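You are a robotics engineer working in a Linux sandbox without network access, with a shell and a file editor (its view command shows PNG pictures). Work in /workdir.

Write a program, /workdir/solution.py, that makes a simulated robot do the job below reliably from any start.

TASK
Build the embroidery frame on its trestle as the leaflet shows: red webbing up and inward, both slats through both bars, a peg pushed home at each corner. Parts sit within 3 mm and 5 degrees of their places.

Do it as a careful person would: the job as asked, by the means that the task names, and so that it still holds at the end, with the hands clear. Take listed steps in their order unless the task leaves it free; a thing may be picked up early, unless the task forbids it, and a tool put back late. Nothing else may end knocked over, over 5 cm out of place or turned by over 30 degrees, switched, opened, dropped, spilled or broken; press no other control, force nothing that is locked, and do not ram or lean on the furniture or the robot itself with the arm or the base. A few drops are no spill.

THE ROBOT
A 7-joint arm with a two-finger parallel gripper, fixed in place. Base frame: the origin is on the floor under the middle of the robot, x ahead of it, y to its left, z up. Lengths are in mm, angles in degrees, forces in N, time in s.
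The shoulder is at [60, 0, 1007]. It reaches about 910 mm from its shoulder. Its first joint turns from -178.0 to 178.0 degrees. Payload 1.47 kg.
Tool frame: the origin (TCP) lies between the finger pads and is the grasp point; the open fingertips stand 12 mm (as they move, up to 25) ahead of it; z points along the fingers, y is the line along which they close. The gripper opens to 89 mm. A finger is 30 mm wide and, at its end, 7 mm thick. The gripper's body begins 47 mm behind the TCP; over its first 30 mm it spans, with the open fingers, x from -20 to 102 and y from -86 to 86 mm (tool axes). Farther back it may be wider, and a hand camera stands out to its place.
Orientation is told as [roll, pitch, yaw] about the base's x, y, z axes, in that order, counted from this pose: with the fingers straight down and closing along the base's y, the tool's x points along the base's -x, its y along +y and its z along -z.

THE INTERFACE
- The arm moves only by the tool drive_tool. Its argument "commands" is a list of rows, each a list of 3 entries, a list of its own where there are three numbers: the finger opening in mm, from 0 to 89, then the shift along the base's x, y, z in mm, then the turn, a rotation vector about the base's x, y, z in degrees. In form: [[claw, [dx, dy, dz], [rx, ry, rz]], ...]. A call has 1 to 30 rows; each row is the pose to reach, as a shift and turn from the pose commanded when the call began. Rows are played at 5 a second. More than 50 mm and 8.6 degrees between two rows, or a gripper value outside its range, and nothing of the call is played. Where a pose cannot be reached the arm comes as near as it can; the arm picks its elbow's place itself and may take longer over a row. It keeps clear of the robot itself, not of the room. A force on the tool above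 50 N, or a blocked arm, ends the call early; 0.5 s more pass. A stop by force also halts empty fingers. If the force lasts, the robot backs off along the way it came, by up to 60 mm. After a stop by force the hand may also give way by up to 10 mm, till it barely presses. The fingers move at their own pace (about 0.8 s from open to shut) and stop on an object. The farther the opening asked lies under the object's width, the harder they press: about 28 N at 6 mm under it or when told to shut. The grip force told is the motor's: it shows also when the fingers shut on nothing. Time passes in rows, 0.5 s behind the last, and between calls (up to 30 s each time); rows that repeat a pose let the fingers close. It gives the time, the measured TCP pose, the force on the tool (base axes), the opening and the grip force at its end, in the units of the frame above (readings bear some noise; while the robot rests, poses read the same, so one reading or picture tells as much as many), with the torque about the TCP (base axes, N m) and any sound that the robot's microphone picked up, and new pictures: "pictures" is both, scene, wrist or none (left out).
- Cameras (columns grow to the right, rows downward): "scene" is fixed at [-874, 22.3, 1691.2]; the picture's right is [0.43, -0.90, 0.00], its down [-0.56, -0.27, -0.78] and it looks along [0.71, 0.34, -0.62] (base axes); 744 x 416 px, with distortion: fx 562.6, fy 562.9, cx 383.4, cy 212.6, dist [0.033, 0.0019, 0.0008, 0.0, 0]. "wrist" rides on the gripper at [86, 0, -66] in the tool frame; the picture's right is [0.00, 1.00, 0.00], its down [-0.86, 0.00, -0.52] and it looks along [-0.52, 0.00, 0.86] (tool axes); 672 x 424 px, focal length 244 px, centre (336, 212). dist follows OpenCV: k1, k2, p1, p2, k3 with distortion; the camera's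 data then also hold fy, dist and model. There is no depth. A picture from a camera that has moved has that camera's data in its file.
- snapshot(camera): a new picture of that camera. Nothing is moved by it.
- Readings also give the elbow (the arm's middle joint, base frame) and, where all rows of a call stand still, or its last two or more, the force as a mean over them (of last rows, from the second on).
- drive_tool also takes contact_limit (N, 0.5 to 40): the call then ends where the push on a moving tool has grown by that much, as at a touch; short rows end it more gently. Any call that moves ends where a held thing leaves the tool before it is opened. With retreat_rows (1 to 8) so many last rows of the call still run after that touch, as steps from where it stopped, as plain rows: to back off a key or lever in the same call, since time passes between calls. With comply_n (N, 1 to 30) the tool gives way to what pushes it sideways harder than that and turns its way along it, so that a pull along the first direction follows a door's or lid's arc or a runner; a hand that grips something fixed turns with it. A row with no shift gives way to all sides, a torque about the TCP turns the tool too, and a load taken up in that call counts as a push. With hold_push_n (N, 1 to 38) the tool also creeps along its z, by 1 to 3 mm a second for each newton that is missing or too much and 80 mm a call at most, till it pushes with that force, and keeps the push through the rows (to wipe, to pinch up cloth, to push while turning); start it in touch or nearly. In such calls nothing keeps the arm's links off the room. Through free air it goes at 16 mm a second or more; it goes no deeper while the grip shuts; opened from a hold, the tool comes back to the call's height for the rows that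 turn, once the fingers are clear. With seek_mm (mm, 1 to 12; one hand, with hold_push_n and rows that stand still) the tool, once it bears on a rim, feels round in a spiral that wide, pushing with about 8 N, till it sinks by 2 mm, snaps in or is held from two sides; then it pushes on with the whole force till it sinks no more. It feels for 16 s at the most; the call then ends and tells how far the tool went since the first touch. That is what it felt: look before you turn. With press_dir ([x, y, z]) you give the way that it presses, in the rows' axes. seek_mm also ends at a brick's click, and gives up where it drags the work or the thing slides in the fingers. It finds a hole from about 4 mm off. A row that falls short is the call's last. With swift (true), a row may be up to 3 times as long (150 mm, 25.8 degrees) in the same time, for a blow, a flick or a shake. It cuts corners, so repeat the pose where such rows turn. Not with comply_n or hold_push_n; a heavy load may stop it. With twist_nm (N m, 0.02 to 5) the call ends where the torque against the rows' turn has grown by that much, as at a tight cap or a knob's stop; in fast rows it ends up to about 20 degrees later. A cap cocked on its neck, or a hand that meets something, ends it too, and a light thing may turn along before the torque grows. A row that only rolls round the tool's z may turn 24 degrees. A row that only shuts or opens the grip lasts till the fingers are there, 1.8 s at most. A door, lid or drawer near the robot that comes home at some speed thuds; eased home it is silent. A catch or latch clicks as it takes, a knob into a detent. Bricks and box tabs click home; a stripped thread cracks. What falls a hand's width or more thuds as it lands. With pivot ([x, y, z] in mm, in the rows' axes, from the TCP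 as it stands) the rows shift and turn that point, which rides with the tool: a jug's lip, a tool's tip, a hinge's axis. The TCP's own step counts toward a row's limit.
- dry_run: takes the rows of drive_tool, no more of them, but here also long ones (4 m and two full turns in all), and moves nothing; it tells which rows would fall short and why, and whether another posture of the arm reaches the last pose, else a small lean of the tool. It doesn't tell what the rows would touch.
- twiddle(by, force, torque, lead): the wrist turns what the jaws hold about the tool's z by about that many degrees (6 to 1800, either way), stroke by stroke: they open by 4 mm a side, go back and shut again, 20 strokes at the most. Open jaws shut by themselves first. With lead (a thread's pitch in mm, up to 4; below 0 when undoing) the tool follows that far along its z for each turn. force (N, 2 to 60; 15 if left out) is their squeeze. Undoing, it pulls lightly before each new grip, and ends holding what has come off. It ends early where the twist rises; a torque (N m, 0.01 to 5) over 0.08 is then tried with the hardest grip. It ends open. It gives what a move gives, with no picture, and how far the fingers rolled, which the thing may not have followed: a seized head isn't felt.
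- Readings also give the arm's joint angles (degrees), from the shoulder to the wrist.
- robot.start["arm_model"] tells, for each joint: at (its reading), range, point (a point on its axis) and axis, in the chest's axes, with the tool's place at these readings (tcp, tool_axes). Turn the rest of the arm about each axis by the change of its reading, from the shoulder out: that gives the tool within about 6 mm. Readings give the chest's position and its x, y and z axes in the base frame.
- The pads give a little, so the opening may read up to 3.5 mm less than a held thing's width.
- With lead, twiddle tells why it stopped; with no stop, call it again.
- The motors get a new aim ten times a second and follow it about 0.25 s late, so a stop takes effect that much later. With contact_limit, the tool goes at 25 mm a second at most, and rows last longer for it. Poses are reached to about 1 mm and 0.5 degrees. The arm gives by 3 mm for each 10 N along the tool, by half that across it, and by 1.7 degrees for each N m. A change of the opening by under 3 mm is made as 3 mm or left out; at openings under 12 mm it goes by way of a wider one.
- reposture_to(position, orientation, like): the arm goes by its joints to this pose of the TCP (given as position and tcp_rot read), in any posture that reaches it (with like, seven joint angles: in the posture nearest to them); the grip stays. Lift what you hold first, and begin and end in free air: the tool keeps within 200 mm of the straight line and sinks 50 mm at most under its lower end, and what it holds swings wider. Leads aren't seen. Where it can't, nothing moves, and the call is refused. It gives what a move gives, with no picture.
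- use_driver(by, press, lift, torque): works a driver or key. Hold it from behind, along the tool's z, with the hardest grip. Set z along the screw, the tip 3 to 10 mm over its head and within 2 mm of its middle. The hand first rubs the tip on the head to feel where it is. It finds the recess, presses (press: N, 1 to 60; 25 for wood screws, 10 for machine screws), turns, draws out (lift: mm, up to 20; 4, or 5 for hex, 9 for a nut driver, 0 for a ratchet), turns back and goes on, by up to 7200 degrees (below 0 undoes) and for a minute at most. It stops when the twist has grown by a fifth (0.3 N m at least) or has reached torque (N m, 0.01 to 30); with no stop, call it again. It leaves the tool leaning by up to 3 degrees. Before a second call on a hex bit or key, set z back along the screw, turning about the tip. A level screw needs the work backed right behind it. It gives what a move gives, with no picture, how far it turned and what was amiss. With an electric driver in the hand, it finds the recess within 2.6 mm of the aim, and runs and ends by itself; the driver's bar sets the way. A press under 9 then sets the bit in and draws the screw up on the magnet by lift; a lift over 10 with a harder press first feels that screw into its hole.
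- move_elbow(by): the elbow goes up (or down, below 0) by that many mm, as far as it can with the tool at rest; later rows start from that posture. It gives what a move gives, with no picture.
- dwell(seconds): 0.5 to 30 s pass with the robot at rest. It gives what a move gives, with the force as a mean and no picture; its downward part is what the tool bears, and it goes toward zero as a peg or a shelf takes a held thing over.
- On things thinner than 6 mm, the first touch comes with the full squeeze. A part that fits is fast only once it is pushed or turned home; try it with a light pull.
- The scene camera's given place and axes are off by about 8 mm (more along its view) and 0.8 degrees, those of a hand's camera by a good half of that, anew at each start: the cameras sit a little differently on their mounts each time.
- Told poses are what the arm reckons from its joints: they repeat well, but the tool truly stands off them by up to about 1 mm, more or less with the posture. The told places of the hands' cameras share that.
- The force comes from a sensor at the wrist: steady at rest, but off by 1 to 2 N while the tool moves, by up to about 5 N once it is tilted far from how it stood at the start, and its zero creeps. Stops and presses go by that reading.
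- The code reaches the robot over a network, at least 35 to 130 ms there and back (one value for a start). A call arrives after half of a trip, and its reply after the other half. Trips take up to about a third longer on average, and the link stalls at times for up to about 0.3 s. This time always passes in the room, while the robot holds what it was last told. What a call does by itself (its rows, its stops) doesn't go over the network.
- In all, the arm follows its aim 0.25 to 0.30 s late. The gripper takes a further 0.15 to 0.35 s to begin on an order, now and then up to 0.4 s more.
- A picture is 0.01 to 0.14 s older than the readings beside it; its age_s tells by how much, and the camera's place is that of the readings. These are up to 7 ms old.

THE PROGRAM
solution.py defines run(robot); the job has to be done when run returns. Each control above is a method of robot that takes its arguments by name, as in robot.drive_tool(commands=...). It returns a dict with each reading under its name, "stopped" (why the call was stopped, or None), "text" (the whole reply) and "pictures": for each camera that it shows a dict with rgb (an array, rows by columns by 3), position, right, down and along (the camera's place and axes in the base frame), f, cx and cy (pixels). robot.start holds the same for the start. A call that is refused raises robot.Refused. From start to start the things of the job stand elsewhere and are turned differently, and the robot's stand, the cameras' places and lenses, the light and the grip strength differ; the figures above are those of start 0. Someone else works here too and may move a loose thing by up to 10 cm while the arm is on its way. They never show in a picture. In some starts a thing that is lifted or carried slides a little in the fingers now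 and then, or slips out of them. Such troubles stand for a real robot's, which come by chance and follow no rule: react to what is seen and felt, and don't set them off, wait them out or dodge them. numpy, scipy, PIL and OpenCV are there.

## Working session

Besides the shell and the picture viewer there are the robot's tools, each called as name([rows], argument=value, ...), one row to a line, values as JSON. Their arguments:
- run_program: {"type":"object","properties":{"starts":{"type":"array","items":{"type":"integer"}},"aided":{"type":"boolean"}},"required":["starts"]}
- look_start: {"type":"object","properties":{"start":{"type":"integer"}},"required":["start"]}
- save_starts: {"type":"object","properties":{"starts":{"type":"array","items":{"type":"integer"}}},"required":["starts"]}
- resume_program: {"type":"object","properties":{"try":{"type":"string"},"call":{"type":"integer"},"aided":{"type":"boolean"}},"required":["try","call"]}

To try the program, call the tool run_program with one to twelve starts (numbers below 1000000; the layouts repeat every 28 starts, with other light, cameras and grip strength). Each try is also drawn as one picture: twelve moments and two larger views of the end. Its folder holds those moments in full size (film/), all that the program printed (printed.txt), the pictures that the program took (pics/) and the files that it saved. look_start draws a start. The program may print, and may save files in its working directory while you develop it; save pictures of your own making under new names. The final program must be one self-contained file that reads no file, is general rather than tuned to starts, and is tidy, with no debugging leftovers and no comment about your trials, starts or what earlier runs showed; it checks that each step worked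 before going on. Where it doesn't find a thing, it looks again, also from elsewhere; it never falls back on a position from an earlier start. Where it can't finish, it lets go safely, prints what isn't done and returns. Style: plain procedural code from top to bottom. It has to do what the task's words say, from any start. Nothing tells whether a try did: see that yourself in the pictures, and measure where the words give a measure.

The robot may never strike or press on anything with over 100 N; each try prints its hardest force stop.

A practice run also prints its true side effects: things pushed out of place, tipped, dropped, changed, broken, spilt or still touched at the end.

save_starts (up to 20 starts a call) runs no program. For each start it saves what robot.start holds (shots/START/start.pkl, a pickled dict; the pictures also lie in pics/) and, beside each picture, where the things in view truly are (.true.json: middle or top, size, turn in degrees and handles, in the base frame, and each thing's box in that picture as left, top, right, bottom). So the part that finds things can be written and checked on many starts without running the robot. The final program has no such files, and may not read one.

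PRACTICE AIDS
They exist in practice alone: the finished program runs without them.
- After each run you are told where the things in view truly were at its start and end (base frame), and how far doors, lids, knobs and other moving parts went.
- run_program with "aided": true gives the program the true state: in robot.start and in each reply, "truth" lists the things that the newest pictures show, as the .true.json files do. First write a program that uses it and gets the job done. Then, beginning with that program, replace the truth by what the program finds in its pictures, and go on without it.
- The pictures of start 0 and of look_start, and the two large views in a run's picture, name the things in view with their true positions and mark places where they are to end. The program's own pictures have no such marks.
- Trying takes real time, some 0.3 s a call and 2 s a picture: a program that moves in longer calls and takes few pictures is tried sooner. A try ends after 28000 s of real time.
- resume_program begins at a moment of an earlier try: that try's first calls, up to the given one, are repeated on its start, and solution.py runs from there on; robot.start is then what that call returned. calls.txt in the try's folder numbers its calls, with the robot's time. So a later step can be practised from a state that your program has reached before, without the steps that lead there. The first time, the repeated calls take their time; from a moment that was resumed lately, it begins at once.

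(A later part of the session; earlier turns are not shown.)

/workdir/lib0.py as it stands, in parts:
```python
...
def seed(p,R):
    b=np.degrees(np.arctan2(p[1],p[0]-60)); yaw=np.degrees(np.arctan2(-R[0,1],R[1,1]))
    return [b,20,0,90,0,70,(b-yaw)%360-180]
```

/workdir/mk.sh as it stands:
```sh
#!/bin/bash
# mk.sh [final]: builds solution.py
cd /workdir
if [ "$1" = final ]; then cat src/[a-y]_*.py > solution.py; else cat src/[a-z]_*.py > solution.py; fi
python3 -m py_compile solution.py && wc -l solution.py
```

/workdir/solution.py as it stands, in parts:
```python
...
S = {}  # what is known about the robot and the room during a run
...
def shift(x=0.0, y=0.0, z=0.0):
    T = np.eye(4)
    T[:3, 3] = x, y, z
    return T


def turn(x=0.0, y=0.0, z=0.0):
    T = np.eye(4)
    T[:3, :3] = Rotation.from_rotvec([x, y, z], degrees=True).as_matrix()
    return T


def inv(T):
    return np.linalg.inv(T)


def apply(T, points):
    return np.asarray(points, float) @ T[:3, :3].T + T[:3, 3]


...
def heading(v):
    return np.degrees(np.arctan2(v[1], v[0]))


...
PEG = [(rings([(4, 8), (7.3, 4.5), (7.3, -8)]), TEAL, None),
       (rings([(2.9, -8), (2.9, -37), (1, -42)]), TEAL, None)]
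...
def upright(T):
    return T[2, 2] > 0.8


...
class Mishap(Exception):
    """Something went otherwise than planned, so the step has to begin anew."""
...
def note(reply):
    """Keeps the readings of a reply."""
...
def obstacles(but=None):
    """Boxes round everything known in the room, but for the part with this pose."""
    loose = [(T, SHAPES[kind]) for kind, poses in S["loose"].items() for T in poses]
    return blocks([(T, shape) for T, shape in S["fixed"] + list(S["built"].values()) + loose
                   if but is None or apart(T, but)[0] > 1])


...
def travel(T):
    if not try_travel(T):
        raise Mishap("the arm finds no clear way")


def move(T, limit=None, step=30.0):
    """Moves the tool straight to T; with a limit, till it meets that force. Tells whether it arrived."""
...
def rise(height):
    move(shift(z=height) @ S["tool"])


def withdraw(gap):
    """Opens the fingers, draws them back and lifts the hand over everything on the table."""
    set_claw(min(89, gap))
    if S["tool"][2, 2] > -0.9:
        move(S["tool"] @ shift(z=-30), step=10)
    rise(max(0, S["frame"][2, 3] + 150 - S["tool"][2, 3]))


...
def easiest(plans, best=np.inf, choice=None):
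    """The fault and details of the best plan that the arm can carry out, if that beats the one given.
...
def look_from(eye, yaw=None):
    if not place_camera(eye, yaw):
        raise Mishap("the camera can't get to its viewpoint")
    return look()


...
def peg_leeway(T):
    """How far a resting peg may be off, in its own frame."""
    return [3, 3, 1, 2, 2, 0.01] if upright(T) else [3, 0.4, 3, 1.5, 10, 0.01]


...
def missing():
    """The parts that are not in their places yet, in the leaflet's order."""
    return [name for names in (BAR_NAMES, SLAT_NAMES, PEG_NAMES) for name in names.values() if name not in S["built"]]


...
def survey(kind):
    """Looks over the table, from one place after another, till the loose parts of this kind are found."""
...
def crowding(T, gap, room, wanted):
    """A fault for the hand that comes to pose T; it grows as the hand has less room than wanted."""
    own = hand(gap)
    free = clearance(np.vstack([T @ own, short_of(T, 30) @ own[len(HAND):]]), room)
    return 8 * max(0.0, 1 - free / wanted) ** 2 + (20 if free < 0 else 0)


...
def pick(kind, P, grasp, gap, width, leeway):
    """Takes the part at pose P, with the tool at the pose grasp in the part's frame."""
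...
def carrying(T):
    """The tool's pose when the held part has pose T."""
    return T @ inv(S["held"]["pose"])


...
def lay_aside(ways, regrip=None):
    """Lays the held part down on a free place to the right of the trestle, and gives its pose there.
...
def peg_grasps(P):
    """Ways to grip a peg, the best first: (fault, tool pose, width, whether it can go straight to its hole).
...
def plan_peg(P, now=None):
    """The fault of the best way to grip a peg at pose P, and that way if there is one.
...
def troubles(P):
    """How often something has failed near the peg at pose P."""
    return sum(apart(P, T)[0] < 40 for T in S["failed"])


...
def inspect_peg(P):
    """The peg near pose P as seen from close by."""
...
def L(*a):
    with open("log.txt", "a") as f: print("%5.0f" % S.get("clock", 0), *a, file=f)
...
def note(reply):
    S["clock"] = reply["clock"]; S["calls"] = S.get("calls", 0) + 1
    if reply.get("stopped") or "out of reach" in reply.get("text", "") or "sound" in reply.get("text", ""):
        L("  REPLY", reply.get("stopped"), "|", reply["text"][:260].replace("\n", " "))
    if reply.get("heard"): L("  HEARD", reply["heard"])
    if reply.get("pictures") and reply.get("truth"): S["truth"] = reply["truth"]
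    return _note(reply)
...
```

```bash
cd /workdir
cat > tmp/exp_drop.py <<'E'

import random as _r
_next = next_step
_count = [0]
def _pegs():
    return [np.array(t["centre"]) for t in S.get("truth", []) if t["name"] == "corner peg"]
def next_step():
    if missing()[0].endswith("bar"):
        return _next()
    _r.seed(_os.getcwd() + str(_count[0]))
    while _count[0] < 22:
        P = min(survey("peg"), key=lambda T: plan_peg(T)[0] + 8 * troubles(T) + 30 * upright(T))
        others = _pegs()
        P = inspect_peg(P); plan = plan_peg(P)[1]
        if plan is None or upright(P): raise Mishap("no plan")
        grasp, gap, width, direct = plan
        pick("peg", P, grasp, gap, width, peg_leeway(P)); rise(70)
        if not direct:
            lay_aside([(0, turn(x=90), 0)], lambda P: peg_grasps(P)[0][1]); continue
        _count[0] += 1
        pitch, z, speed = _r.choice([(0, 45, 0), (0, 100, 0), (0, 160, 0), (45, 100, 0), (45, 160, 0), (90, 80, 0), (90, 125, 0),
                                     (0, 100, 60), (0, 100, 200), (0, 45, 60), (0, 45, 200)])
        plans = []
        for yaw in range(0, 360, 30):
            G = S["frame"] @ shift(260, 20, z) @ turn(z=yaw) @ turn(x=90 - pitch)
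            plans.append((_r.random() * 2 + crowding(carrying(G), 25, obstacles(), 20), [carrying(G)], G))
        G = easiest(plans)[1]
        way = S["frame"][:3, 1] * speed / 5
        travel(shift(*-3 * way) @ carrying(shift(z=max(0, 80 - z)) @ G)); move(shift(*-3 * way) @ carrying(G))
        S["held"] = None; S["claw"] = 35.0
        n = 5 if speed else 1
        note(S["robot"].drive_tool(commands=[[0 if k < n - 4 else 35, (way * (k + 1)).tolist(), [0, 0, 0]] for k in range(n)]))
        withdraw(35); S["robot"].dwell(seconds=2)
        new = []
        for eye in ((280, 0, 480), (0, -60, 480)):
            look_from(apply(S["frame"], eye), heading(S["frame"][:3, 1]))
            new = [c for c in _pegs() if all(np.linalg.norm(c - o) > 4 for o in others)]
            if new: break
        L("DROP", pitch, z, speed, [apply(inv(S["frame"]), c).round(0).tolist() for c in new])
    for name in missing(): S["built"][name] = (S["frame"] @ shift(z=-50), PEG)
def check_frame(): return []
E
./mk.sh && cat tmp/exp_drop.py >> solution.py && python3 -m py_compile solution.py
```

```text
1820 solution.py
```

run_program(starts=[29,35,38,39,57,63], aided=true)

```text
start 29: the program ran to its end; ended at 1039 s after 586 calls; force stops 0; side effects: none; picture: runs/039_start29/film.png
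truly, at the start (base frame, mm): frame bar middle [283.0, 521.0, 755.0], turned -2.0 degrees; frame slat middle [-234.0, 493.0, 755.0], turned 76.0 degrees; frame bar middle [381.0, 534.0, 755.0], turned -170.0 degrees; frame slat middle [-172.0, 477.0, 755.0], turned 76.0 degrees; corner peg middle [542.0, 399.0, 747.0], turned 143.0 degrees; corner peg middle [596.0, 419.0, 747.0], turned -11.0 degrees; corner peg middle [580.0, 471.0, 747.0], turned -86.0 degrees; corner peg middle [382.0, 752.0, 747.0], turned 32.0 degrees; corner peg block middle [480.0, 486.0, 755.0], turned 0.0 degrees
truly, at the end (base frame, mm): frame bar middle [-5.0, 486.0, 789.0], turned 0.0 degrees; frame slat middle [-234.0, 493.0, 755.0], turned 76.0 degrees; frame bar middle [206.0, 486.0, 789.0], turned 180.0 degrees; frame slat middle [-172.0, 477.0, 755.0], turned 76.0 degrees; corner peg middle [245.0, 479.0, 748.0], turned -11.0 degrees; corner peg middle [334.0, 522.0, 748.0], turned -120.0 degrees; corner peg middle [382.0, 752.0, 747.0], turned 32.0 degrees; corner peg block middle [480.0, 486.0, 755.0], turned 0.0 degrees
The frame is built.
calls 563 looks 133 cpu 67 []

start 35: the program ran to its end; ended at 1316 s after 702 calls; force stops 0; side effects: none; picture: runs/039_start35/film.png
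truly, at the start (base frame, mm): frame bar middle [323.0, 462.0, 755.0], turned 1.0 degrees; frame slat middle [-232.0, 463.0, 755.0], turned 114.0 degrees; frame bar middle [387.0, 433.0, 755.0], turned 1.0 degrees; frame slat middle [-173.0, 489.0, 755.0], turned 114.0 degrees; corner peg middle [578.0, 291.0, 747.0], turned 84.0 degrees; corner peg middle [464.0, 460.0, 770.0], turned 7.0 degrees; corner peg middle [539.0, 383.0, 747.0], turned 15.0 degrees; corner peg middle [586.0, 412.0, 747.0], turned -15.0 degrees; leaflet middle [20.0, 791.0, 873.0], turned -1.0 degrees; slat rest middle [-203.0, 476.0, 746.0], turned 24.0 degrees; corner peg block middle [461.0, 482.0, 755.0], turned 7.0 degrees
truly, at the end (base frame, mm): frame bar middle [-6.0, 436.0, 789.0], turned 0.0 degrees; frame slat middle [-232.0, 463.0, 755.0], turned 114.0 degrees; frame bar middle [203.0, 436.0, 791.0], turned 180.0 degrees; frame slat middle [-173.0, 489.0, 755.0], turned 114.0 degrees; corner peg middle [381.0, 419.0, 748.0], turned 29.0 degrees; corner peg middle [464.0, 460.0, 770.0], turned 7.0 degrees; corner peg middle [245.0, 693.0, 748.0], turned -61.0 degrees; corner peg middle [215.0, 552.0, 748.0], turned -81.0 degrees; corner peg block middle [461.0, 482.0, 755.0], turned 7.0 degrees
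The frame is built.
calls 675 looks 159 cpu 143 []

start 38: the program ran to its end; ended at 1160 s after 617 calls; force stops 0; side effects: none; picture: runs/039_start38/film.png
truly, at the start (base frame, mm): frame bar middle [308.0, 528.0, 755.0], turned 8.0 degrees; frame slat middle [-191.0, 502.0, 755.0], turned 79.0 degrees; frame bar middle [390.0, 486.0, 755.0], turned 0.0 degrees; frame slat middle [-129.0, 489.0, 755.0], turned 79.0 degrees; corner peg middle [345.0, 330.0, 747.0], turned 34.0 degrees; corner peg middle [546.0, 507.0, 747.0], turned 178.0 degrees; corner peg middle [438.0, 503.0, 747.0], turned 9.0 degrees; corner peg middle [448.0, 659.0, 747.0], turned 163.0 degrees; corner peg block middle [480.0, 486.0, 755.0], turned 0.0 degrees
truly, at the end (base frame, mm): frame bar middle [206.0, 486.0, 789.0], turned 180.0 degrees; frame slat middle [-191.0, 502.0, 755.0], turned 79.0 degrees; frame bar middle [-5.0, 486.0, 789.0], turned 0.0 degrees; frame slat middle [-129.0, 489.0, 755.0], turned 79.0 degrees; corner peg middle [505.0, 422.0, 778.0], turned 28.0 degrees; corner peg middle [328.0, 498.0, 748.0], turned -90.0 degrees; corner peg middle [440.0, 504.0, 747.0], turned 11.0 degrees; corner peg middle [437.0, 562.0, 747.0], turned 35.0 degrees; corner peg block middle [480.0, 486.0, 755.0], turned 0.0 degrees
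The frame is built.
calls 595 looks 140 cpu 120 []

start 39: the program ran to its end; ended at 1230 s after 659 calls; force stops 0; side effects: none; picture: runs/039_start39/film.png
truly, at the start (base frame, mm): frame bar middle [298.0, 527.0, 755.0], turned -175.0 degrees; frame slat middle [-152.0, 531.0, 755.0], turned 99.0 degrees; frame bar middle [403.0, 538.0, 755.0], turned 174.0 degrees; frame slat middle [-89.0, 540.0, 755.0], turned 99.0 degrees; corner peg middle [531.0, 393.0, 747.0], turned -59.0 degrees; corner peg middle [537.0, 476.0, 747.0], turned 175.0 degrees; corner peg middle [537.0, 649.0, 747.0], turned -102.0 degrees; corner peg middle [588.0, 510.0, 747.0], turned -56.0 degrees; corner peg block middle [480.0, 536.0, 755.0], turned 0.0 degrees
truly, at the end (base frame, mm): frame bar middle [205.0, 536.0, 789.0], turned 180.0 degrees; frame slat middle [-152.0, 531.0, 755.0], turned 99.0 degrees; frame bar middle [-5.0, 536.0, 789.0], turned 0.0 degrees; frame slat middle [-89.0, 540.0, 755.0], turned 99.0 degrees; corner peg middle [236.0, 519.0, 748.0], turned -159.0 degrees; corner peg middle [367.0, 615.0, 748.0], turned 59.0 degrees; corner peg middle [537.0, 649.0, 747.0], turned -102.0 degrees; corner peg middle [454.0, 911.0, 748.0], turned 56.0 degrees; corner peg block middle [480.0, 536.0, 755.0], turned 0.0 degrees
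The frame is built.
calls 637 looks 150 cpu 141 []

start 57: the program ran to its end; ended at 1139 s after 644 calls; force stops 0; side effects: none; picture: runs/039_start57/film.png
truly, at the start (base frame, mm): frame bar middle [283.0, 521.0, 755.0], turned -2.0 degrees; frame slat middle [-234.0, 493.0, 755.0], turned 75.0 degrees; frame bar middle [381.0, 534.0, 755.0], turned -171.0 degrees; frame slat middle [-172.0, 477.0, 755.0], turned 75.0 degrees; corner peg middle [542.0, 399.0, 747.0], turned 143.0 degrees; corner peg middle [596.0, 419.0, 747.0], turned -11.0 degrees; corner peg middle [580.0, 470.0, 747.0], turned -86.0 degrees; corner peg middle [382.0, 752.0, 747.0], turned 32.0 degrees; leaflet middle [-16.0, 771.0, 873.0], turned 2.0 degrees; slat rest middle [-203.0, 485.0, 746.0], turned -15.0 degrees
truly, at the end (base frame, mm): frame bar middle [-5.0, 486.0, 789.0], turned 0.0 degrees; frame slat middle [-234.0, 493.0, 755.0], turned 75.0 degrees; frame bar middle [205.0, 486.0, 789.0], turned -180.0 degrees; frame slat middle [-172.0, 477.0, 755.0], turned 75.0 degrees; corner peg middle [137.0, 977.0, 748.0], turned -66.0 degrees; corner peg middle [235.0, 651.0, 748.0], turned 86.0 degrees; corner peg middle [452.0, 583.0, 748.0], turned -30.0 degrees; corner peg middle [360.0, 501.0, 748.0], turned 124.0 degrees; corner peg block middle [480.0, 486.0, 755.0], turned 0.0 degrees
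Trying again: the peg has slipped out of the fingers
Trying again: no plan
Trying again: no plan
Trying again: no plan
Trying again: the peg has slipped out of the fingers
Trying again: the peg has slipped out of the fingers
The frame is built.
calls 620 looks 149 cpu 100 ['161', '294', '310', '327', '777', '1095']

start 63: the program ran to its end; ended at 1202 s after 624 calls; force stops 0; side effects: none; picture: runs/039_start63/film.png
truly, at the start (base frame, mm): frame bar middle [323.0, 462.0, 755.0], turned 1.0 degrees; frame slat middle [-232.0, 463.0, 755.0], turned 114.0 degrees; frame bar middle [387.0, 433.0, 755.0], turned 1.0 degrees; frame slat middle [-173.0, 489.0, 755.0], turned 114.0 degrees; corner peg middle [578.0, 291.0, 747.0], turned 84.0 degrees; corner peg middle [464.0, 460.0, 770.0], turned 7.0 degrees; corner peg middle [539.0, 383.0, 747.0], turned 15.0 degrees; corner peg middle [586.0, 412.0, 747.0], turned -15.0 degrees; slat rest middle [-203.0, 476.0, 746.0], turned 24.0 degrees; leaflet middle [20.0, 791.0, 873.0], turned -1.0 degrees
truly, at the end (base frame, mm): frame bar middle [-5.0, 436.0, 789.0], turned 0.0 degrees; frame slat middle [-232.0, 463.0, 755.0], turned 114.0 degrees; frame bar middle [205.0, 436.0, 789.0], turned 180.0 degrees; frame slat middle [-173.0, 489.0, 755.0], turned 114.0 degrees; corner peg middle [214.0, 530.0, 748.0], turned 8.0 degrees; corner peg middle [464.0, 460.0, 770.0], turned 7.0 degrees; corner peg middle [427.0, 498.0, 747.0], turned 16.0 degrees; corner peg middle [413.0, 457.0, 748.0], turned 92.0 degrees; corner peg block middle [461.0, 482.0, 755.0], turned 7.0 degrees
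Trying again: the bar has slipped out of the fingers
Trying again: the bar is no longer where it was
Trying again: the peg has slipped out of the fingers
The frame is built.
calls 603 looks 144 cpu 87 ['92', '114', '1106']
```

```bash
cd /workdir && cat mk.sh && wc -l src/* && grep DROP runs/039_*/log.txt | head -150
```

```text
#!/bin/bash
# mk.sh [final]: builds solution.py
cd /workdir
if [ "$1" = final ]; then cat src/[a-y]_*.py > solution.py; else cat src/[a-z]_*.py > solution.py; fi
python3 -m py_compile solution.py && wc -l solution.py
  152 src/a_geom.py
  269 src/b_see.py
  243 src/c_arm.py
  264 src/d_find.py
  138 src/e_hold.py
   87 src/f_bars.py
  161 src/g_slats.py
  304 src/h_pegs.py
   89 src/y_run.py
  113 src/z_debug.py
 1820 total
runs/039_start29/log.txt:  138 DROP 90 125 0 [[257.0, 26.0, 21.0]]
runs/039_start29/log.txt:  179 DROP 90 125 0 [[276.0, 109.0, 8.0], [180.0, 86.0, 8.0]]
runs/039_start29/log.txt:  220 DROP 0 100 200 [[280.0, 161.0, 8.0]]
runs/039_start29/log.txt:  261 DROP 90 80 0 [[324.0, 22.0, 8.0]]
runs/039_start29/log.txt:  298 DROP 0 45 200 [[276.0, -24.0, 8.0]]
runs/039_start29/log.txt:  342 DROP 0 45 0 [[244.0, 65.0, 8.0]]
runs/039_start29/log.txt:  382 DROP 45 160 0 [[208.0, 119.0, 8.0]]
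runs/039_start29/log.txt:  423 DROP 90 125 0 [[210.0, 115.0, 8.0]]
runs/039_start29/log.txt:  462 DROP 0 100 0 [[284.0, 6.0, 8.0]]
runs/039_start29/log.txt:  501 DROP 0 100 60 [[308.0, -38.0, 8.0], [151.0, -157.0, 7.0]]
runs/039_start29/log.txt:  544 DROP 90 80 0 [[256.0, 122.0, 8.0]]
runs/039_start29/log.txt:  583 DROP 45 100 0 [[285.0, -22.0, 8.0]]
runs/039_start29/log.txt:  626 DROP 45 100 0 [[277.0, 9.0, 8.0]]
runs/039_start29/log.txt:  668 DROP 0 45 60 [[247.0, 21.0, 8.0]]
runs/039_start29/log.txt:  706 DROP 45 160 0 [[258.0, -162.0, 8.0]]
runs/039_start29/log.txt:  741 DROP 45 100 0 [[227.0, 72.0, 8.0]]
runs/039_start29/log.txt:  782 DROP 0 160 0 [[285.0, 35.0, 8.0]]
runs/039_start29/log.txt:  827 DROP 0 45 60 [[291.0, 28.0, 8.0]]
runs/039_start29/log.txt:  867 DROP 0 100 60 [[145.0, -7.0, 8.0]]
runs/039_start29/log.txt:  904 DROP 0 160 0 [[-210.0, 445.0, 8.0]]
runs/039_start29/log.txt: 1003 DROP 90 80 0 [[265.0, 19.0, 8.0]]
runs/039_start29/log.txt: 1039 DROP 0 160 0 [[234.0, 36.0, 8.0]]
runs/039_start35/log.txt:  160 DROP 0 45 60 [[264.0, -44.0, 7.0]]
runs/039_start35/log.txt:  206 DROP 90 125 0 [[204.0, -77.0, 7.0]]
runs/039_start35/log.txt:  240 DROP 0 45 60 [[252.0, -15.0, 7.0]]
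runs/039_start35/log.txt:  280 DROP 0 100 0 [[243.0, 86.0, 7.0], [273.0, -48.0, 7.0]]
runs/039_start35/log.txt:  363 DROP 0 160 0 [[239.0, 5.0, 7.0]]
runs/039_start35/log.txt:  403 DROP 0 45 0 [[303.0, 126.0, 7.0], [233.0, 3.0, 7.0]]
runs/039_start35/log.txt:  446 DROP 90 125 0 [[243.0, 25.0, 7.0]]
runs/039_start35/log.txt:  530 DROP 0 100 200 [[225.0, 75.0, 7.0]]
runs/039_start35/log.txt:  576 DROP 90 80 0 [[336.0, -71.0, 7.0]]
runs/039_start35/log.txt:  668 DROP 0 45 200 [[280.0, -31.0, 7.0]]
runs/039_start35/log.txt:  708 DROP 0 100 60 [[249.0, -3.0, 7.0]]
runs/039_start35/log.txt:  753 DROP 45 100 0 [[292.0, -30.0, 7.0]]
runs/039_start35/log.txt:  792 DROP 0 100 60 [[255.0, 16.0, 24.0]]
runs/039_start35/log.txt:  944 DROP 0 100 60 [[219.0, -108.0, 7.0]]
runs/039_start35/log.txt:  982 DROP 90 125 0 [[306.0, 14.0, 7.0], [272.0, 16.0, 7.0]]
runs/039_start35/log.txt: 1021 DROP 0 45 0 [[280.0, 23.0, 7.0]]
runs/039_start35/log.txt: 1060 DROP 0 100 60 [[313.0, -79.0, 7.0], [146.0, 257.0, 7.0], [378.0, -141.0, 7.0]]
runs/039_start35/log.txt: 1097 DROP 90 125 0 [[329.0, 37.0, 22.0]]
runs/039_start35/log.txt: 1138 DROP 0 100 200 [[116.0, 116.0, 7.0]]
runs/039_start35/log.txt: 1229 DROP 0 100 200 [[305.0, 71.0, 7.0]]
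runs/039_start35/log.txt: 1274 DROP 0 45 60 []
runs/039_start35/log.txt: 1316 DROP 0 100 200 [[282.0, -17.0, 7.0]]
runs/039_start38/log.txt:  143 DROP 90 125 0 [[262.0, 18.0, 8.0]]
runs/039_start38/log.txt:  182 DROP 0 100 200 [[238.0, 76.0, 8.0]]
runs/039_start38/log.txt:  222 DROP 45 160 0 [[268.0, 10.0, 8.0]]
runs/039_start38/log.txt:  264 DROP 0 45 60 [[245.0, 23.0, 8.0]]
runs/039_start38/log.txt:  303 DROP 45 160 0 [[258.0, 21.0, 8.0]]
runs/039_start38/log.txt:  341 DROP 0 160 0 [[405.0, -63.0, 38.0]]
runs/039_start38/log.txt:  438 DROP 0 45 200 [[277.0, 3.0, 8.0]]
runs/039_start38/log.txt:  479 DROP 0 100 60 [[282.0, 23.0, 8.0]]
runs/039_start38/log.txt:  524 DROP 90 80 0 [[331.0, -29.0, 8.0]]
runs/039_start38/log.txt:  624 DROP 0 45 0 [[259.0, 38.0, 8.0]]
runs/039_start38/log.txt:  667 DROP 90 125 0 [[330.0, 20.0, 10.0]]
runs/039_start38/log.txt:  706 DROP 0 45 60 [[231.0, -91.0, 8.0]]
runs/039_start38/log.txt:  748 DROP 0 160 0 [[260.0, 51.0, 8.0]]
runs/039_start38/log.txt:  788 DROP 0 100 60 [[264.0, 78.0, 8.0]]
runs/039_start38/log.txt:  826 DROP 0 45 60 [[337.0, 77.0, 7.0]]
runs/039_start38/log.txt:  869 DROP 90 80 0 [[256.0, 12.0, 8.0]]
runs/039_start38/log.txt:  910 DROP 0 45 60 [[238.0, 26.0, 8.0]]
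runs/039_start38/log.txt:  949 DROP 0 160 0 [[270.0, -1.0, 8.0]]
runs/039_start38/log.txt:  991 DROP 90 80 0 [[235.0, 17.0, 8.0]]
runs/039_start38/log.txt: 1032 DROP 45 160 0 [[181.0, 33.0, 8.0]]
runs/039_start38/log.txt: 1069 DROP 0 45 200 [[181.0, 128.0, 8.0]]
runs/039_start38/log.txt: 1160 DROP 0 100 60 [[228.0, 13.0, 8.0]]
runs/039_start39/log.txt:  142 DROP 0 100 200 [[292.0, 25.0, 8.0]]
runs/039_start39/log.txt:  181 DROP 0 45 0 [[250.0, 34.0, 8.0]]
runs/039_start39/log.txt:  221 DROP 90 125 0 [[333.0, -30.0, 7.0]]
runs/039_start39/log.txt:  258 DROP 0 100 200 [[251.0, 63.0, 8.0]]
runs/039_start39/log.txt:  295 DROP 0 100 200 [[354.0, 374.0, 8.0]]
runs/039_start39/log.txt:  337 DROP 0 100 200 [[171.0, 84.0, 8.0]]
runs/039_start39/log.txt:  427 DROP 90 125 0 [[260.0, 22.0, 8.0]]
runs/039_start39/log.txt:  466 DROP 0 45 60 [[261.0, 52.0, 8.0]]
runs/039_start39/log.txt:  508 DROP 90 80 0 [[272.0, 18.0, 8.0]]
runs/039_start39/log.txt:  547 DROP 45 100 0 [[186.0, 6.0, 8.0]]
runs/039_start39/log.txt:  639 DROP 90 125 0 [[288.0, 40.0, 8.0]]
runs/039_start39/log.txt:  676 DROP 45 100 0 [[214.0, 129.0, 8.0]]
runs/039_start39/log.txt:  718 DROP 90 125 0 [[255.0, 26.0, 8.0]]
runs/039_start39/log.txt:  808 DROP 0 45 200 [[279.0, 4.0, 8.0]]
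runs/039_start39/log.txt:  847 DROP 0 100 0 [[235.0, 33.0, 8.0]]
runs/039_start39/log.txt:  887 DROP 45 100 0 [[163.0, -39.0, 8.0]]
runs/039_start39/log.txt:  926 DROP 0 45 60 [[306.0, 223.0, 8.0]]
runs/039_start39/log.txt: 1019 DROP 0 45 60 [[136.0, -18.0, 8.0]]
runs/039_start39/log.txt: 1111 DROP 0 100 60 [[240.0, 27.0, 8.0]]
runs/039_start39/log.txt: 1150 DROP 0 100 0 [[292.0, 1.0, 8.0]]
runs/039_start39/log.txt: 1192 DROP 0 45 200 [[261.0, 16.0, 8.0]]
runs/039_start39/log.txt: 1230 DROP 0 100 200 [[267.0, 78.0, 8.0]]
runs/039_start57/log.txt:  135 DROP 0 160 0 [[284.0, -11.0, 7.0]]
runs/039_start57/log.txt:  202 DROP 0 100 60 [[311.0, -8.0, 7.0]]
runs/039_start57/log.txt:  240 DROP 0 100 60 [[343.0, 101.0, 7.0]]
runs/039_start57/log.txt:  283 DROP 0 45 200 [[315.0, 85.0, 7.0]]
runs/039_start57/log.txt:  424 DROP 0 100 60 [[278.0, -20.0, 7.0]]
runs/039_start57/log.txt:  466 DROP 0 45 200 [[230.0, -2.0, 7.0]]
runs/039_start57/log.txt:  508 DROP 90 125 0 [[201.0, -64.0, 7.0]]
runs/039_start57/log.txt:  548 DROP 90 125 0 [[251.0, -73.0, 7.0]]
runs/039_start57/log.txt:  586 DROP 0 45 0 [[277.0, 19.0, 7.0]]
runs/039_start57/log.txt:  626 DROP 0 100 60 [[269.0, -6.0, 7.0]]
runs/039_start57/log.txt:  666 DROP 90 125 0 [[309.0, -73.0, 7.0]]
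runs/039_start57/log.txt:  710 DROP 0 45 60 [[261.0, 22.0, 7.0]]
runs/039_start57/log.txt:  750 DROP 45 160 0 [[316.0, -89.0, 7.0]]
runs/039_start57/log.txt:  818 DROP 0 100 60 [[36.0, 491.0, 7.0]]
runs/039_start57/log.txt:  910 DROP 0 45 60 [[274.0, -9.0, 7.0]]
runs/039_start57/log.txt:  950 DROP 0 160 0 [[218.0, 43.0, 7.0]]
runs/039_start57/log.txt:  988 DROP 0 100 60 [[274.0, -19.0, 7.0]]
runs/039_start57/log.txt: 1026 DROP 0 100 200 [[273.0, -10.0, 7.0]]
runs/039_start57/log.txt: 1065 DROP 0 45 200 [[207.0, 61.0, 7.0]]
runs/039_start57/log.txt: 1139 DROP 90 125 0 [[259.0, 15.0, 7.0]]
runs/039_start63/log.txt:  200 DROP 0 100 200 [[232.0, 34.0, 8.0]]
runs/039_start63/log.txt:  238 DROP 0 160 0 [[288.0, 7.0, 8.0]]
runs/039_start63/log.txt:  281 DROP 0 45 60 [[314.0, 2.0, 8.0]]
runs/039_start63/log.txt:  375 DROP 45 160 0 [[312.0, 21.0, 8.0]]
runs/039_start63/log.txt:  415 DROP 0 100 0 [[114.0, 94.0, 8.0]]
runs/039_start63/log.txt:  520 DROP 0 100 0 [[293.0, 74.0, 8.0], [311.0, 17.0, 8.0]]
runs/039_start63/log.txt:  566 DROP 0 100 0 [[220.0, 22.0, 8.0]]
runs/039_start63/log.txt:  608 DROP 0 100 200 [[262.0, 23.0, 8.0]]
runs/039_start63/log.txt:  656 DROP 90 80 0 [[227.0, 66.0, 8.0], [168.0, -39.0, 8.0]]
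runs/039_start63/log.txt:  700 DROP 90 80 0 [[161.0, 25.0, 8.0]]
runs/039_start63/log.txt:  741 DROP 90 80 0 [[261.0, 20.0, 8.0]]
runs/039_start63/log.txt:  782 DROP 0 100 0 [[327.0, 62.0, 7.0], [247.0, 2.0, 8.0]]
runs/039_start63/log.txt:  824 DROP 0 45 200 [[251.0, -40.0, 8.0]]
runs/039_start63/log.txt:  868 DROP 90 80 0 [[256.0, 28.0, 8.0]]
runs/039_start63/log.txt:  909 DROP 0 45 0 [[241.0, 37.0, 8.0]]
runs/039_start63/log.txt:  948 DROP 0 100 60 [[259.0, -21.0, 8.0]]
runs/039_start63/log.txt:  990 DROP 0 45 200 [[245.0, -23.0, 8.0]]
runs/039_start63/log.txt: 1036 DROP 90 80 0 [[264.0, -82.0, 8.0]]
runs/039_start63/log.txt: 1076 DROP 0 100 60 [[244.0, -17.0, 8.0]]
runs/039_start63/log.txt: 1153 DROP 0 160 0 [[292.0, 44.0, 8.0]]
runs/039_start63/log.txt: 1202 DROP 45 100 0 [[313.0, 21.0, 8.0]]
```

```bash
cd /workdir && cat src/h_pegs.py
```

```text
# ---------------------------------------------------------------- the pegs

PEG_POINT = (0, 0, -42)


def peg_place(corner, out=0.0, yaw=0.0):
    """A peg's pose in the trestle's frame, when it stands out by so much from being home."""
    return shift(BAR_X * corner[0], SLAT_Y * corner[1], LEVEL + BAR_HALF + PEG_HEAD / 2 + out) @ turn(z=yaw)


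def low_grasp(point, under, yaw, tilt, width, aside=0.0, roll=0.0):
    """The tool with a point between its pads, near their low corner, and its fingertips so far under the point."""
    low_corner = np.sign(tilt) * max(0, 15 - 3.2 / max(1e-3, np.sin(np.radians(abs(tilt)))))
    T = tool_pose(point, yaw, tilt) @ turn(x=roll) @ shift(x=low_corner + aside)
    lowest = min(apply(T, corners)[:, 2].min() for corners, _, _ in fingers(width)[:2])
    return T @ shift(z=(max(S["frame"][2, 3] + 0.3, point[2] - under) - lowest) / T[2, 2])


def peg_grasps(P):
    """Ways to grip a peg, the best first: (fault, tool pose, width, whether it can go straight to its hole).

    A lying peg is gripped across its head, from end to end or across its shaft.
    """
    back, (head, middle, shaft) = heading(P[:3, 2]), apply(P, np.outer([0, -17, -31], UP))
    if upright(P):
        grasps = []
        for tilt, yaw in itertools.product((0, 15, -15, 28), range(0, 360, 30)):
            T = tool_pose(head, back + yaw, tilt) @ shift(z=6 - finger_tip(15))
            # The fingers should close square to the peg, and the camera see it from the side.
            x, y, z = (inv(T) @ P)[:3, 2]
            grasps.append((abs(tilt) / 20 + 15 * abs(y) + max(0, heading([-z, x]) - 5) / 8, T, 15, True))
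        return sorted(grasps, key=lambda grasp: grasp[0])
    level = abs(P[2, 2]) < 0.12
    under = 10 if level and head[2] < S["frame"][2, 3] + 10 else 6.5
    grasps = [(abs(tilt + 20) / 10, low_grasp(head, under, back, tilt, 15), 15, P[2, 2] > -0.12)
              for tilt in (-18, -25, -10)]
    stances = [(tilt, 0) for tilt in (-20, 0, 12, 22, 30, 36, 45, 54)]
    stances += [(0, -1), (0, 1), (8, -0.7), (45, -0.3), (54, -0.3), (62, -0.25)]
    for yaw, (tilt, side) in itertools.product((back, back + 180), stances):
        fault = 4 + abs(tilt) / 30 + abs(side) / 2
        for skew in (0, -20, 20, -40, 40, -55, 55):
            for extra, point, width, aside in ((0, head, 15, 11), (1.5, shaft, 6, 7)):
                T = low_grasp(point, under, yaw + skew, tilt, width, aside * side)
                grasps.append((fault + extra + abs(skew) / 6, T, width, False))
        for skew in (0, -10, 10) if level else ():
            T = low_grasp(middle, under, yaw + 90 + skew, tilt, 50, (9.5 - abs(skew) / 4) * side)
            grasps.append((fault + 1 + abs(skew) / 10, T, 50, False))
    return sorted(grasps, key=lambda grasp: grasp[0])


def plan_peg(P, now=None):
    """The fault of the best way to grip a peg at pose P, and that way if there is one.

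    The peg may still lie elsewhere now.
    """
    others = above_table(obstacles(but=P if now is None else now))
    room, best, plan = np.vstack([others, blocks([(P, PEG)])]), 28, None
    for fault, T, width, direct in peg_grasps(P):
        if fault < best and clearance(T @ hand(0), others) > 0:  # the fingers mustn't straddle anything else
            plans = [(fault + abs(12 - spare) / 6 + crowding(T, width + spare, room, 3) + tried_before(T),
                      [T, short_of(T, HOVER)], (inv(P) @ T, width + spare, width, direct)) for spare in (12, 7, 22)]
            best, plan = easiest(plans, best, plan)
    return best, plan


def troubles(P):
    """How often something has failed near the peg at pose P."""
    return sum(apart(P, T)[0] < 40 for T in S["failed"])


def teal_covered(views, T):
    """How many more pixels of the pegs' colour than of others a peg with pose T covers in the pictures."""
    total = 0
    for view in views:
        mask = np.zeros(view["rgb"].shape[:2], np.uint8)
        for corners, _, _ in PEG:
            paint(mask, view, T, corners)
        total += (2 * colours(view)["teal"][mask > hidden(view)] - 1).sum()
    return total


def eyes_on(P):
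    """Places for the camera over a peg: the less of it the frame hides and the steeper the view, the earlier."""
    spots, inward = apply(P, np.outer([5, 0, -5, -20, -35], UP)), heading(S["frame"][:3, 3] - P[:3, 3])
    pieces = [apply(T, corners) for T, shape in [S["fixed"][2], *S["built"].values()]
              for corners, _, facing in shape if facing is None]
    eyes = [P[:3, 3] + apply(turn(z=inward + yaw), [out, 0, 190 + out / 8])
            for out, count in ((0, 1), (70, 6), (170, 12)) for yaw in np.arange(count) * 360 / count]
    return sorted(eyes, key=lambda eye: np.any([behind(spots, eye, piece) for piece in pieces], axis=0).sum()
                  + tried_before(shift(*eye)))


def look_at(P, eye):
    """A picture from this place, with the hand turned so that its fingers don't hide the part at pose P."""
    toward = P[:3, 3] - eye
    aside = (bearing(eye) - heading(toward) + 180) % 360 - 180
    return look_from(eye, heading(toward) + np.clip(aside, -65, 65) if np.hypot(*toward[:2]) > 100 else None)


def triangulate_peg(view, P):
    """The pose of a peg that may lean or lie on other things, from this picture and one from another side."""
    pixel, table = project(view, P, [[0, 0, 0]]), S["frame"][2, 3]
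    heads = [on_plane(view, pixel, table + z)[0] for z in np.arange(7.5, 105, 4)]
    views = [view, look_at(P, next(eye for eye in eyes_on(P) if apart(shift(*eye), camera(view))[0] > 55))]
    fits = [fit(views, PEG, P, peg_leeway(P), reach=4, covers=covering("peg", P))]
    for pitch in range(-90, 50, 15) if fits[0][1] < 0.9 else ():
        poses = peg_poses(heads, pitch)
        T = likeliest_peg(views, poses[(poses @ [*PEG_POINT, 1])[:, 2] > table - 4])
        T, share = fit(views, PEG, T, [4, 4, 4, 8, 8, 0.01], reach=6)
        if share > max(0.45, fits[0][1]):
            fits.append((T, share))
    return max(fits, key=lambda result: teal_covered(views, result[0]) * (0.5 + result[1]))[0]


def inspect_peg(P):
    """The peg near pose P as seen from close by."""
    set_claw(89)
    eye = eyes_on(P)[0]
    view = look_at(P, eye)
    for i, old in enumerate(S["loose"]["block"]):
        T, share = fit([view], BLOCK, old, [3, 3, 0.5, 0.1, 0.1, 2])
        S["loose"]["block"][i] = T if share > 0.6 else old
    seen = sorted(find_pegs(view), key=lambda T: apart(T, P)[0])
    S["loose"]["peg"] = seen + [T for T in S["loose"]["peg"] if apart(T, P)[0] > 1
                                and all(apart(T, other)[0] > 14 for other in seen)]
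    if not seen:
        S["failed"] += [P, shift(*eye)]
        raise Mishap("the peg is no longer where it was")
    P, share = fit([view], PEG, seen[0], peg_leeway(seen[0]), reach=4)
    if share < 0.7 or on_trestle(P) or troubles(P):
        P = triangulate_peg(view, P)
    S["loose"]["peg"][0] = P
    return P


def plan_rake(P):
    """Where the shut fingers begin and end to push a peg along its length, and where that leaves the peg."""
    room, plans = above_table(obstacles(but=P)), []
    stances = [(180, 0, 0), (180, 15, 0), (180, 30, 0), (0, 0, 0), (0, -15, 0)]
    stances += [(yaw, 0, roll) for yaw in (0, 180) for roll in (-28, 28)]
    for (way, rear), distance in itertools.product(((1, -42), (-1, 8)), (40, 70, 110)):
        toward = heading(way * P[:3, 2])
        forward = turn(z=toward)[:3, 0]
        goal = shift(*forward * distance) @ P
        swept = blocks([(shift(*forward * along) @ P, PEG) for along in np.linspace(0, distance, 5)])
        if clearance(swept, room) < -3 or (inv(S["frame"]) @ goal)[1, 3] < -150:
            continue
        then = distance / 40 + plan_peg(goal, P)[0]
        for (yaw, tilt, roll), aside in itertools.product(stances, range(-9, 10, 3)):
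            point = apply(P, [0, 0, rear]) + apply(turn(z=toward), [-22, aside, 0])
            start = low_grasp(point, 5.5, toward + yaw, tilt, 0, roll=roll)
            poses = [shift(*forward * along) @ start for along in np.linspace(0, distance + abs(rear) + 5, 4)]
            fault = max(crowding(T, 0, room, 2) for T in poses) + tried_before(start)
            if fault < 20:
                plans.append((then + fault + abs(tilt + roll) / 30 + abs(aside) / 6, [start, poses[-1]],
                              (start, poses[-1], goal)))
    plan = easiest(plans)[1]
    if plan is None:
        S["failed"].append(P)
        raise Mishap("a peg is out of reach")
    return plan


def rake_peg(P):
    """Pushes a peg that is too hemmed in to be gripped to a better place."""
    start, end, goal = plan_rake(P)
    S["failed"].append(start)
    set_claw(0)
    travel(shift(z=HOVER) @ start)
    move(start, limit=4, step=3)
    if apart(S["tool"], start)[0] > 3.5:
        raise Mishap("the fingers met something beside the peg")
    move(end, limit=5, step=5)
    withdraw(0)
    S["loose"]["peg"] = [goal if T is P else T for T in S["loose"]["peg"]]
    return goal


def free_peg():
    """Draws the held peg out sideways, if something is in the way of lifting it."""
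    T, held = held_pose(), S["held"]
    if held["width"] < 16.5:
        # In so narrow a grip, a peg that was taken askew has swung square to the fingers.
        pivot = shift(*apply(T, [0, 0, -31 if held["width"] < 10 else 0]))
        skew = (heading(S["tool"][:3, 1]) - heading(T[:3, 2])) % 180 - 90
        held["pose"] = inv(S["tool"]) @ pivot @ turn(z=skew) @ inv(pivot) @ T
    room, ways = above_table(obstacles()), []
    for distance, yaw in itertools.product((0, 15, 30, 50), range(0, 360, 20)):
        way = turn(z=yaw)[:3, 0] * distance + 2 * UP
        poses = [shift(*way / 2) @ S["tool"]] + [shift(*way + z * UP) @ S["tool"] for z in range(0, 70, 10)]
        ways.append((distance / 25 + max(0, 2 - hand_clearance(poses, room).min()), way))
    move(shift(*min(ways, key=lambda way: way[0])[1]) @ S["tool"], limit=5, step=4)


def plan_corner():
    """Which corner the held peg goes to, from which side, and how deep the fingers let it in."""
    room, own, plans = obstacles(), hand(S["gap"] + 10), []
    for corner, yaw in itertools.product(PEG_NAMES, range(0, 360, 15)):
        if PEG_NAMES[corner] not in S["built"]:
            for out in (8, 12, 16, 19, 22):
                T = carrying(S["frame"] @ peg_place(corner, out, yaw))
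                if clearance(T @ own, room) > 1:
                    fault = out / 8 + 5 * (clearance(T @ own[:len(HAND)], room) < 15) - corner[1]
                    plans.append((fault, [T, shift(z=65) @ T], (corner, yaw, out)))
                    break
    plan = easiest(plans)[1]
    if plan is None:
        raise Mishap("the peg can't reach a corner in this grip")
    return plan


def hole_seen(view, corner):
    """The trestle's pose as the bar at this corner shows it in the picture."""
    place = bar_place(corner[0])
    pegs = [(held_pose(), PEG)] + [thing for name, thing in S["built"].items() if name in PEG_NAMES.values()]
    T, share = fit([view], BAR, S["frame"] @ place, [1.5, 1.5, 0.4, 0.1, 0.1, 0.2], reach=6, covers=pegs)
    return T @ inv(place) if share > 0.5 else S["frame"]


def insert_peg(corner, yaw, out):
    """Puts the held peg's point into the hole at a corner and lowers it as far as the fingers allow."""
    beside = S["frame"] @ shift(y=20 * corner[1])  # here the point shows against plain wood
    leeway = [*0.5 + 3 * abs(S["held"]["from"][2, :3]), 1.5, 4, 0.01]  # it slides mostly the way it was lifted
    travel(carrying(beside @ peg_place(corner, 85, yaw)))
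    for x, y in ((0, 0), (0, 0), (1.5, 0), (-1.5, 0), (0, 1.5), (0, -1.5)):
        move(carrying(beside @ peg_place(corner, 46, yaw)))
        measure_held(look(), leeway)
        S["begun"].add(PEG_NAMES[corner])
        bring(S["frame"] @ peg_place(corner, 43, yaw), PEG_POINT)
        frame = hole_seen(look(), corner)
        bring(frame @ shift(x, y) @ peg_place(corner, 38, yaw), PEG_POINT)
        move(shift(z=out - 38) @ S["tool"], limit=10, step=1.2)
        height = (inv(frame @ peg_place(corner)) @ held_pose())[2, 3]
        if height < 26:
            return withdraw(27)
        rise(46 - height)
    raise Mishap("the peg doesn't find its hole")


def see_peg(view, corner):
    """How far the peg at a corner stands out from being home; infinity if there is none."""
    fits = [fit([view], PEG[:1], S["frame"] @ peg_place(corner, out), [1, 1, 3, 1, 1, 0.01], reach=4)
            for out in (0, 6, 12, 18, 24)]
    T, share = max(fits, key=lambda result: result[1])
    return (inv(S["frame"] @ peg_place(corner)) @ T)[2, 3] if share > 0.55 else np.inf


def press_peg(corner):
    """Pushes the peg at a corner home with the shut fingers."""
    name, top = PEG_NAMES[corner], apply(S["frame"] @ peg_place(corner), [0, 0, PEG_HEAD / 2])
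    room, plans = obstacles(), []
    for yaw, tilt in itertools.product(range(0, 360, 30), (0, 8, 16)):
        T = tool_pose(top, yaw, tilt) @ shift(z=-finger_tip(0))
        plans.append((tilt / 4 + crowding(T, 0, room, 12), [T], T))
    T = easiest(plans)[1]
    if T is None:
        raise Mishap("the %s is out of reach" % name)
    set_claw(0)
    travel(shift(z=70) @ T)
    move(shift(z=45) @ T)
    out = see_peg(look(), corner)
    for _ in range(3):
        if out > 30:
            S["begun"].discard(name)
            raise Mishap("the %s isn't in its hole" % name)
        move(shift(z=out + 5) @ T)
        move(shift(z=-24) @ T, limit=30, step=1.5)
        felt = S["tool"][2, 3] - T[2, 3]
        move(shift(z=45) @ T)
        out = see_peg(look(), corner)
        if felt < 1.5 and out < 2:
            rise(50)
            return mark_built(name, peg_place(corner), PEG)
    raise Mishap("the %s doesn't go home" % name)


def fit_peg():
    """Takes the handiest peg to a corner; one that is awkward to grip is first laid on a better place."""
    for corner, name in PEG_NAMES.items():
        if name in S["begun"]:
            return press_peg(corner)
    P = min(survey("peg"), key=lambda T: plan_peg(T)[0] - urgency(T) + 8 * troubles(T))
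    for _ in range(3):
        P = inspect_peg(P)
        plan = plan_peg(P)[1]
        if plan is None:
            P = rake_peg(P)
            continue
        grasp, gap, width, direct = plan
        pick("peg", P, grasp, gap, width, peg_leeway(P))
        if not upright(P):
            free_peg()
        rise(max(30, S["frame"][2, 3] + 115 - S["tool"][2, 3]))
        if direct and S["gap"] < 16.5:
            # The peg is round, so its y may be taken as the line along which the fingers close.
            held, spin = S["held"], turn(z=heading(S["held"]["pose"][1]) - 90)
            held["pose"], held["from"] = held["pose"] @ spin, held["from"] @ spin
            corner, yaw, out = plan_corner()
            insert_peg(corner, yaw, out)
            return press_peg(corner)
        P = lay_aside([(0, turn(x=90), 0)], lambda P: peg_grasps(P)[0][1])
        S["loose"]["peg"].append(P)
```

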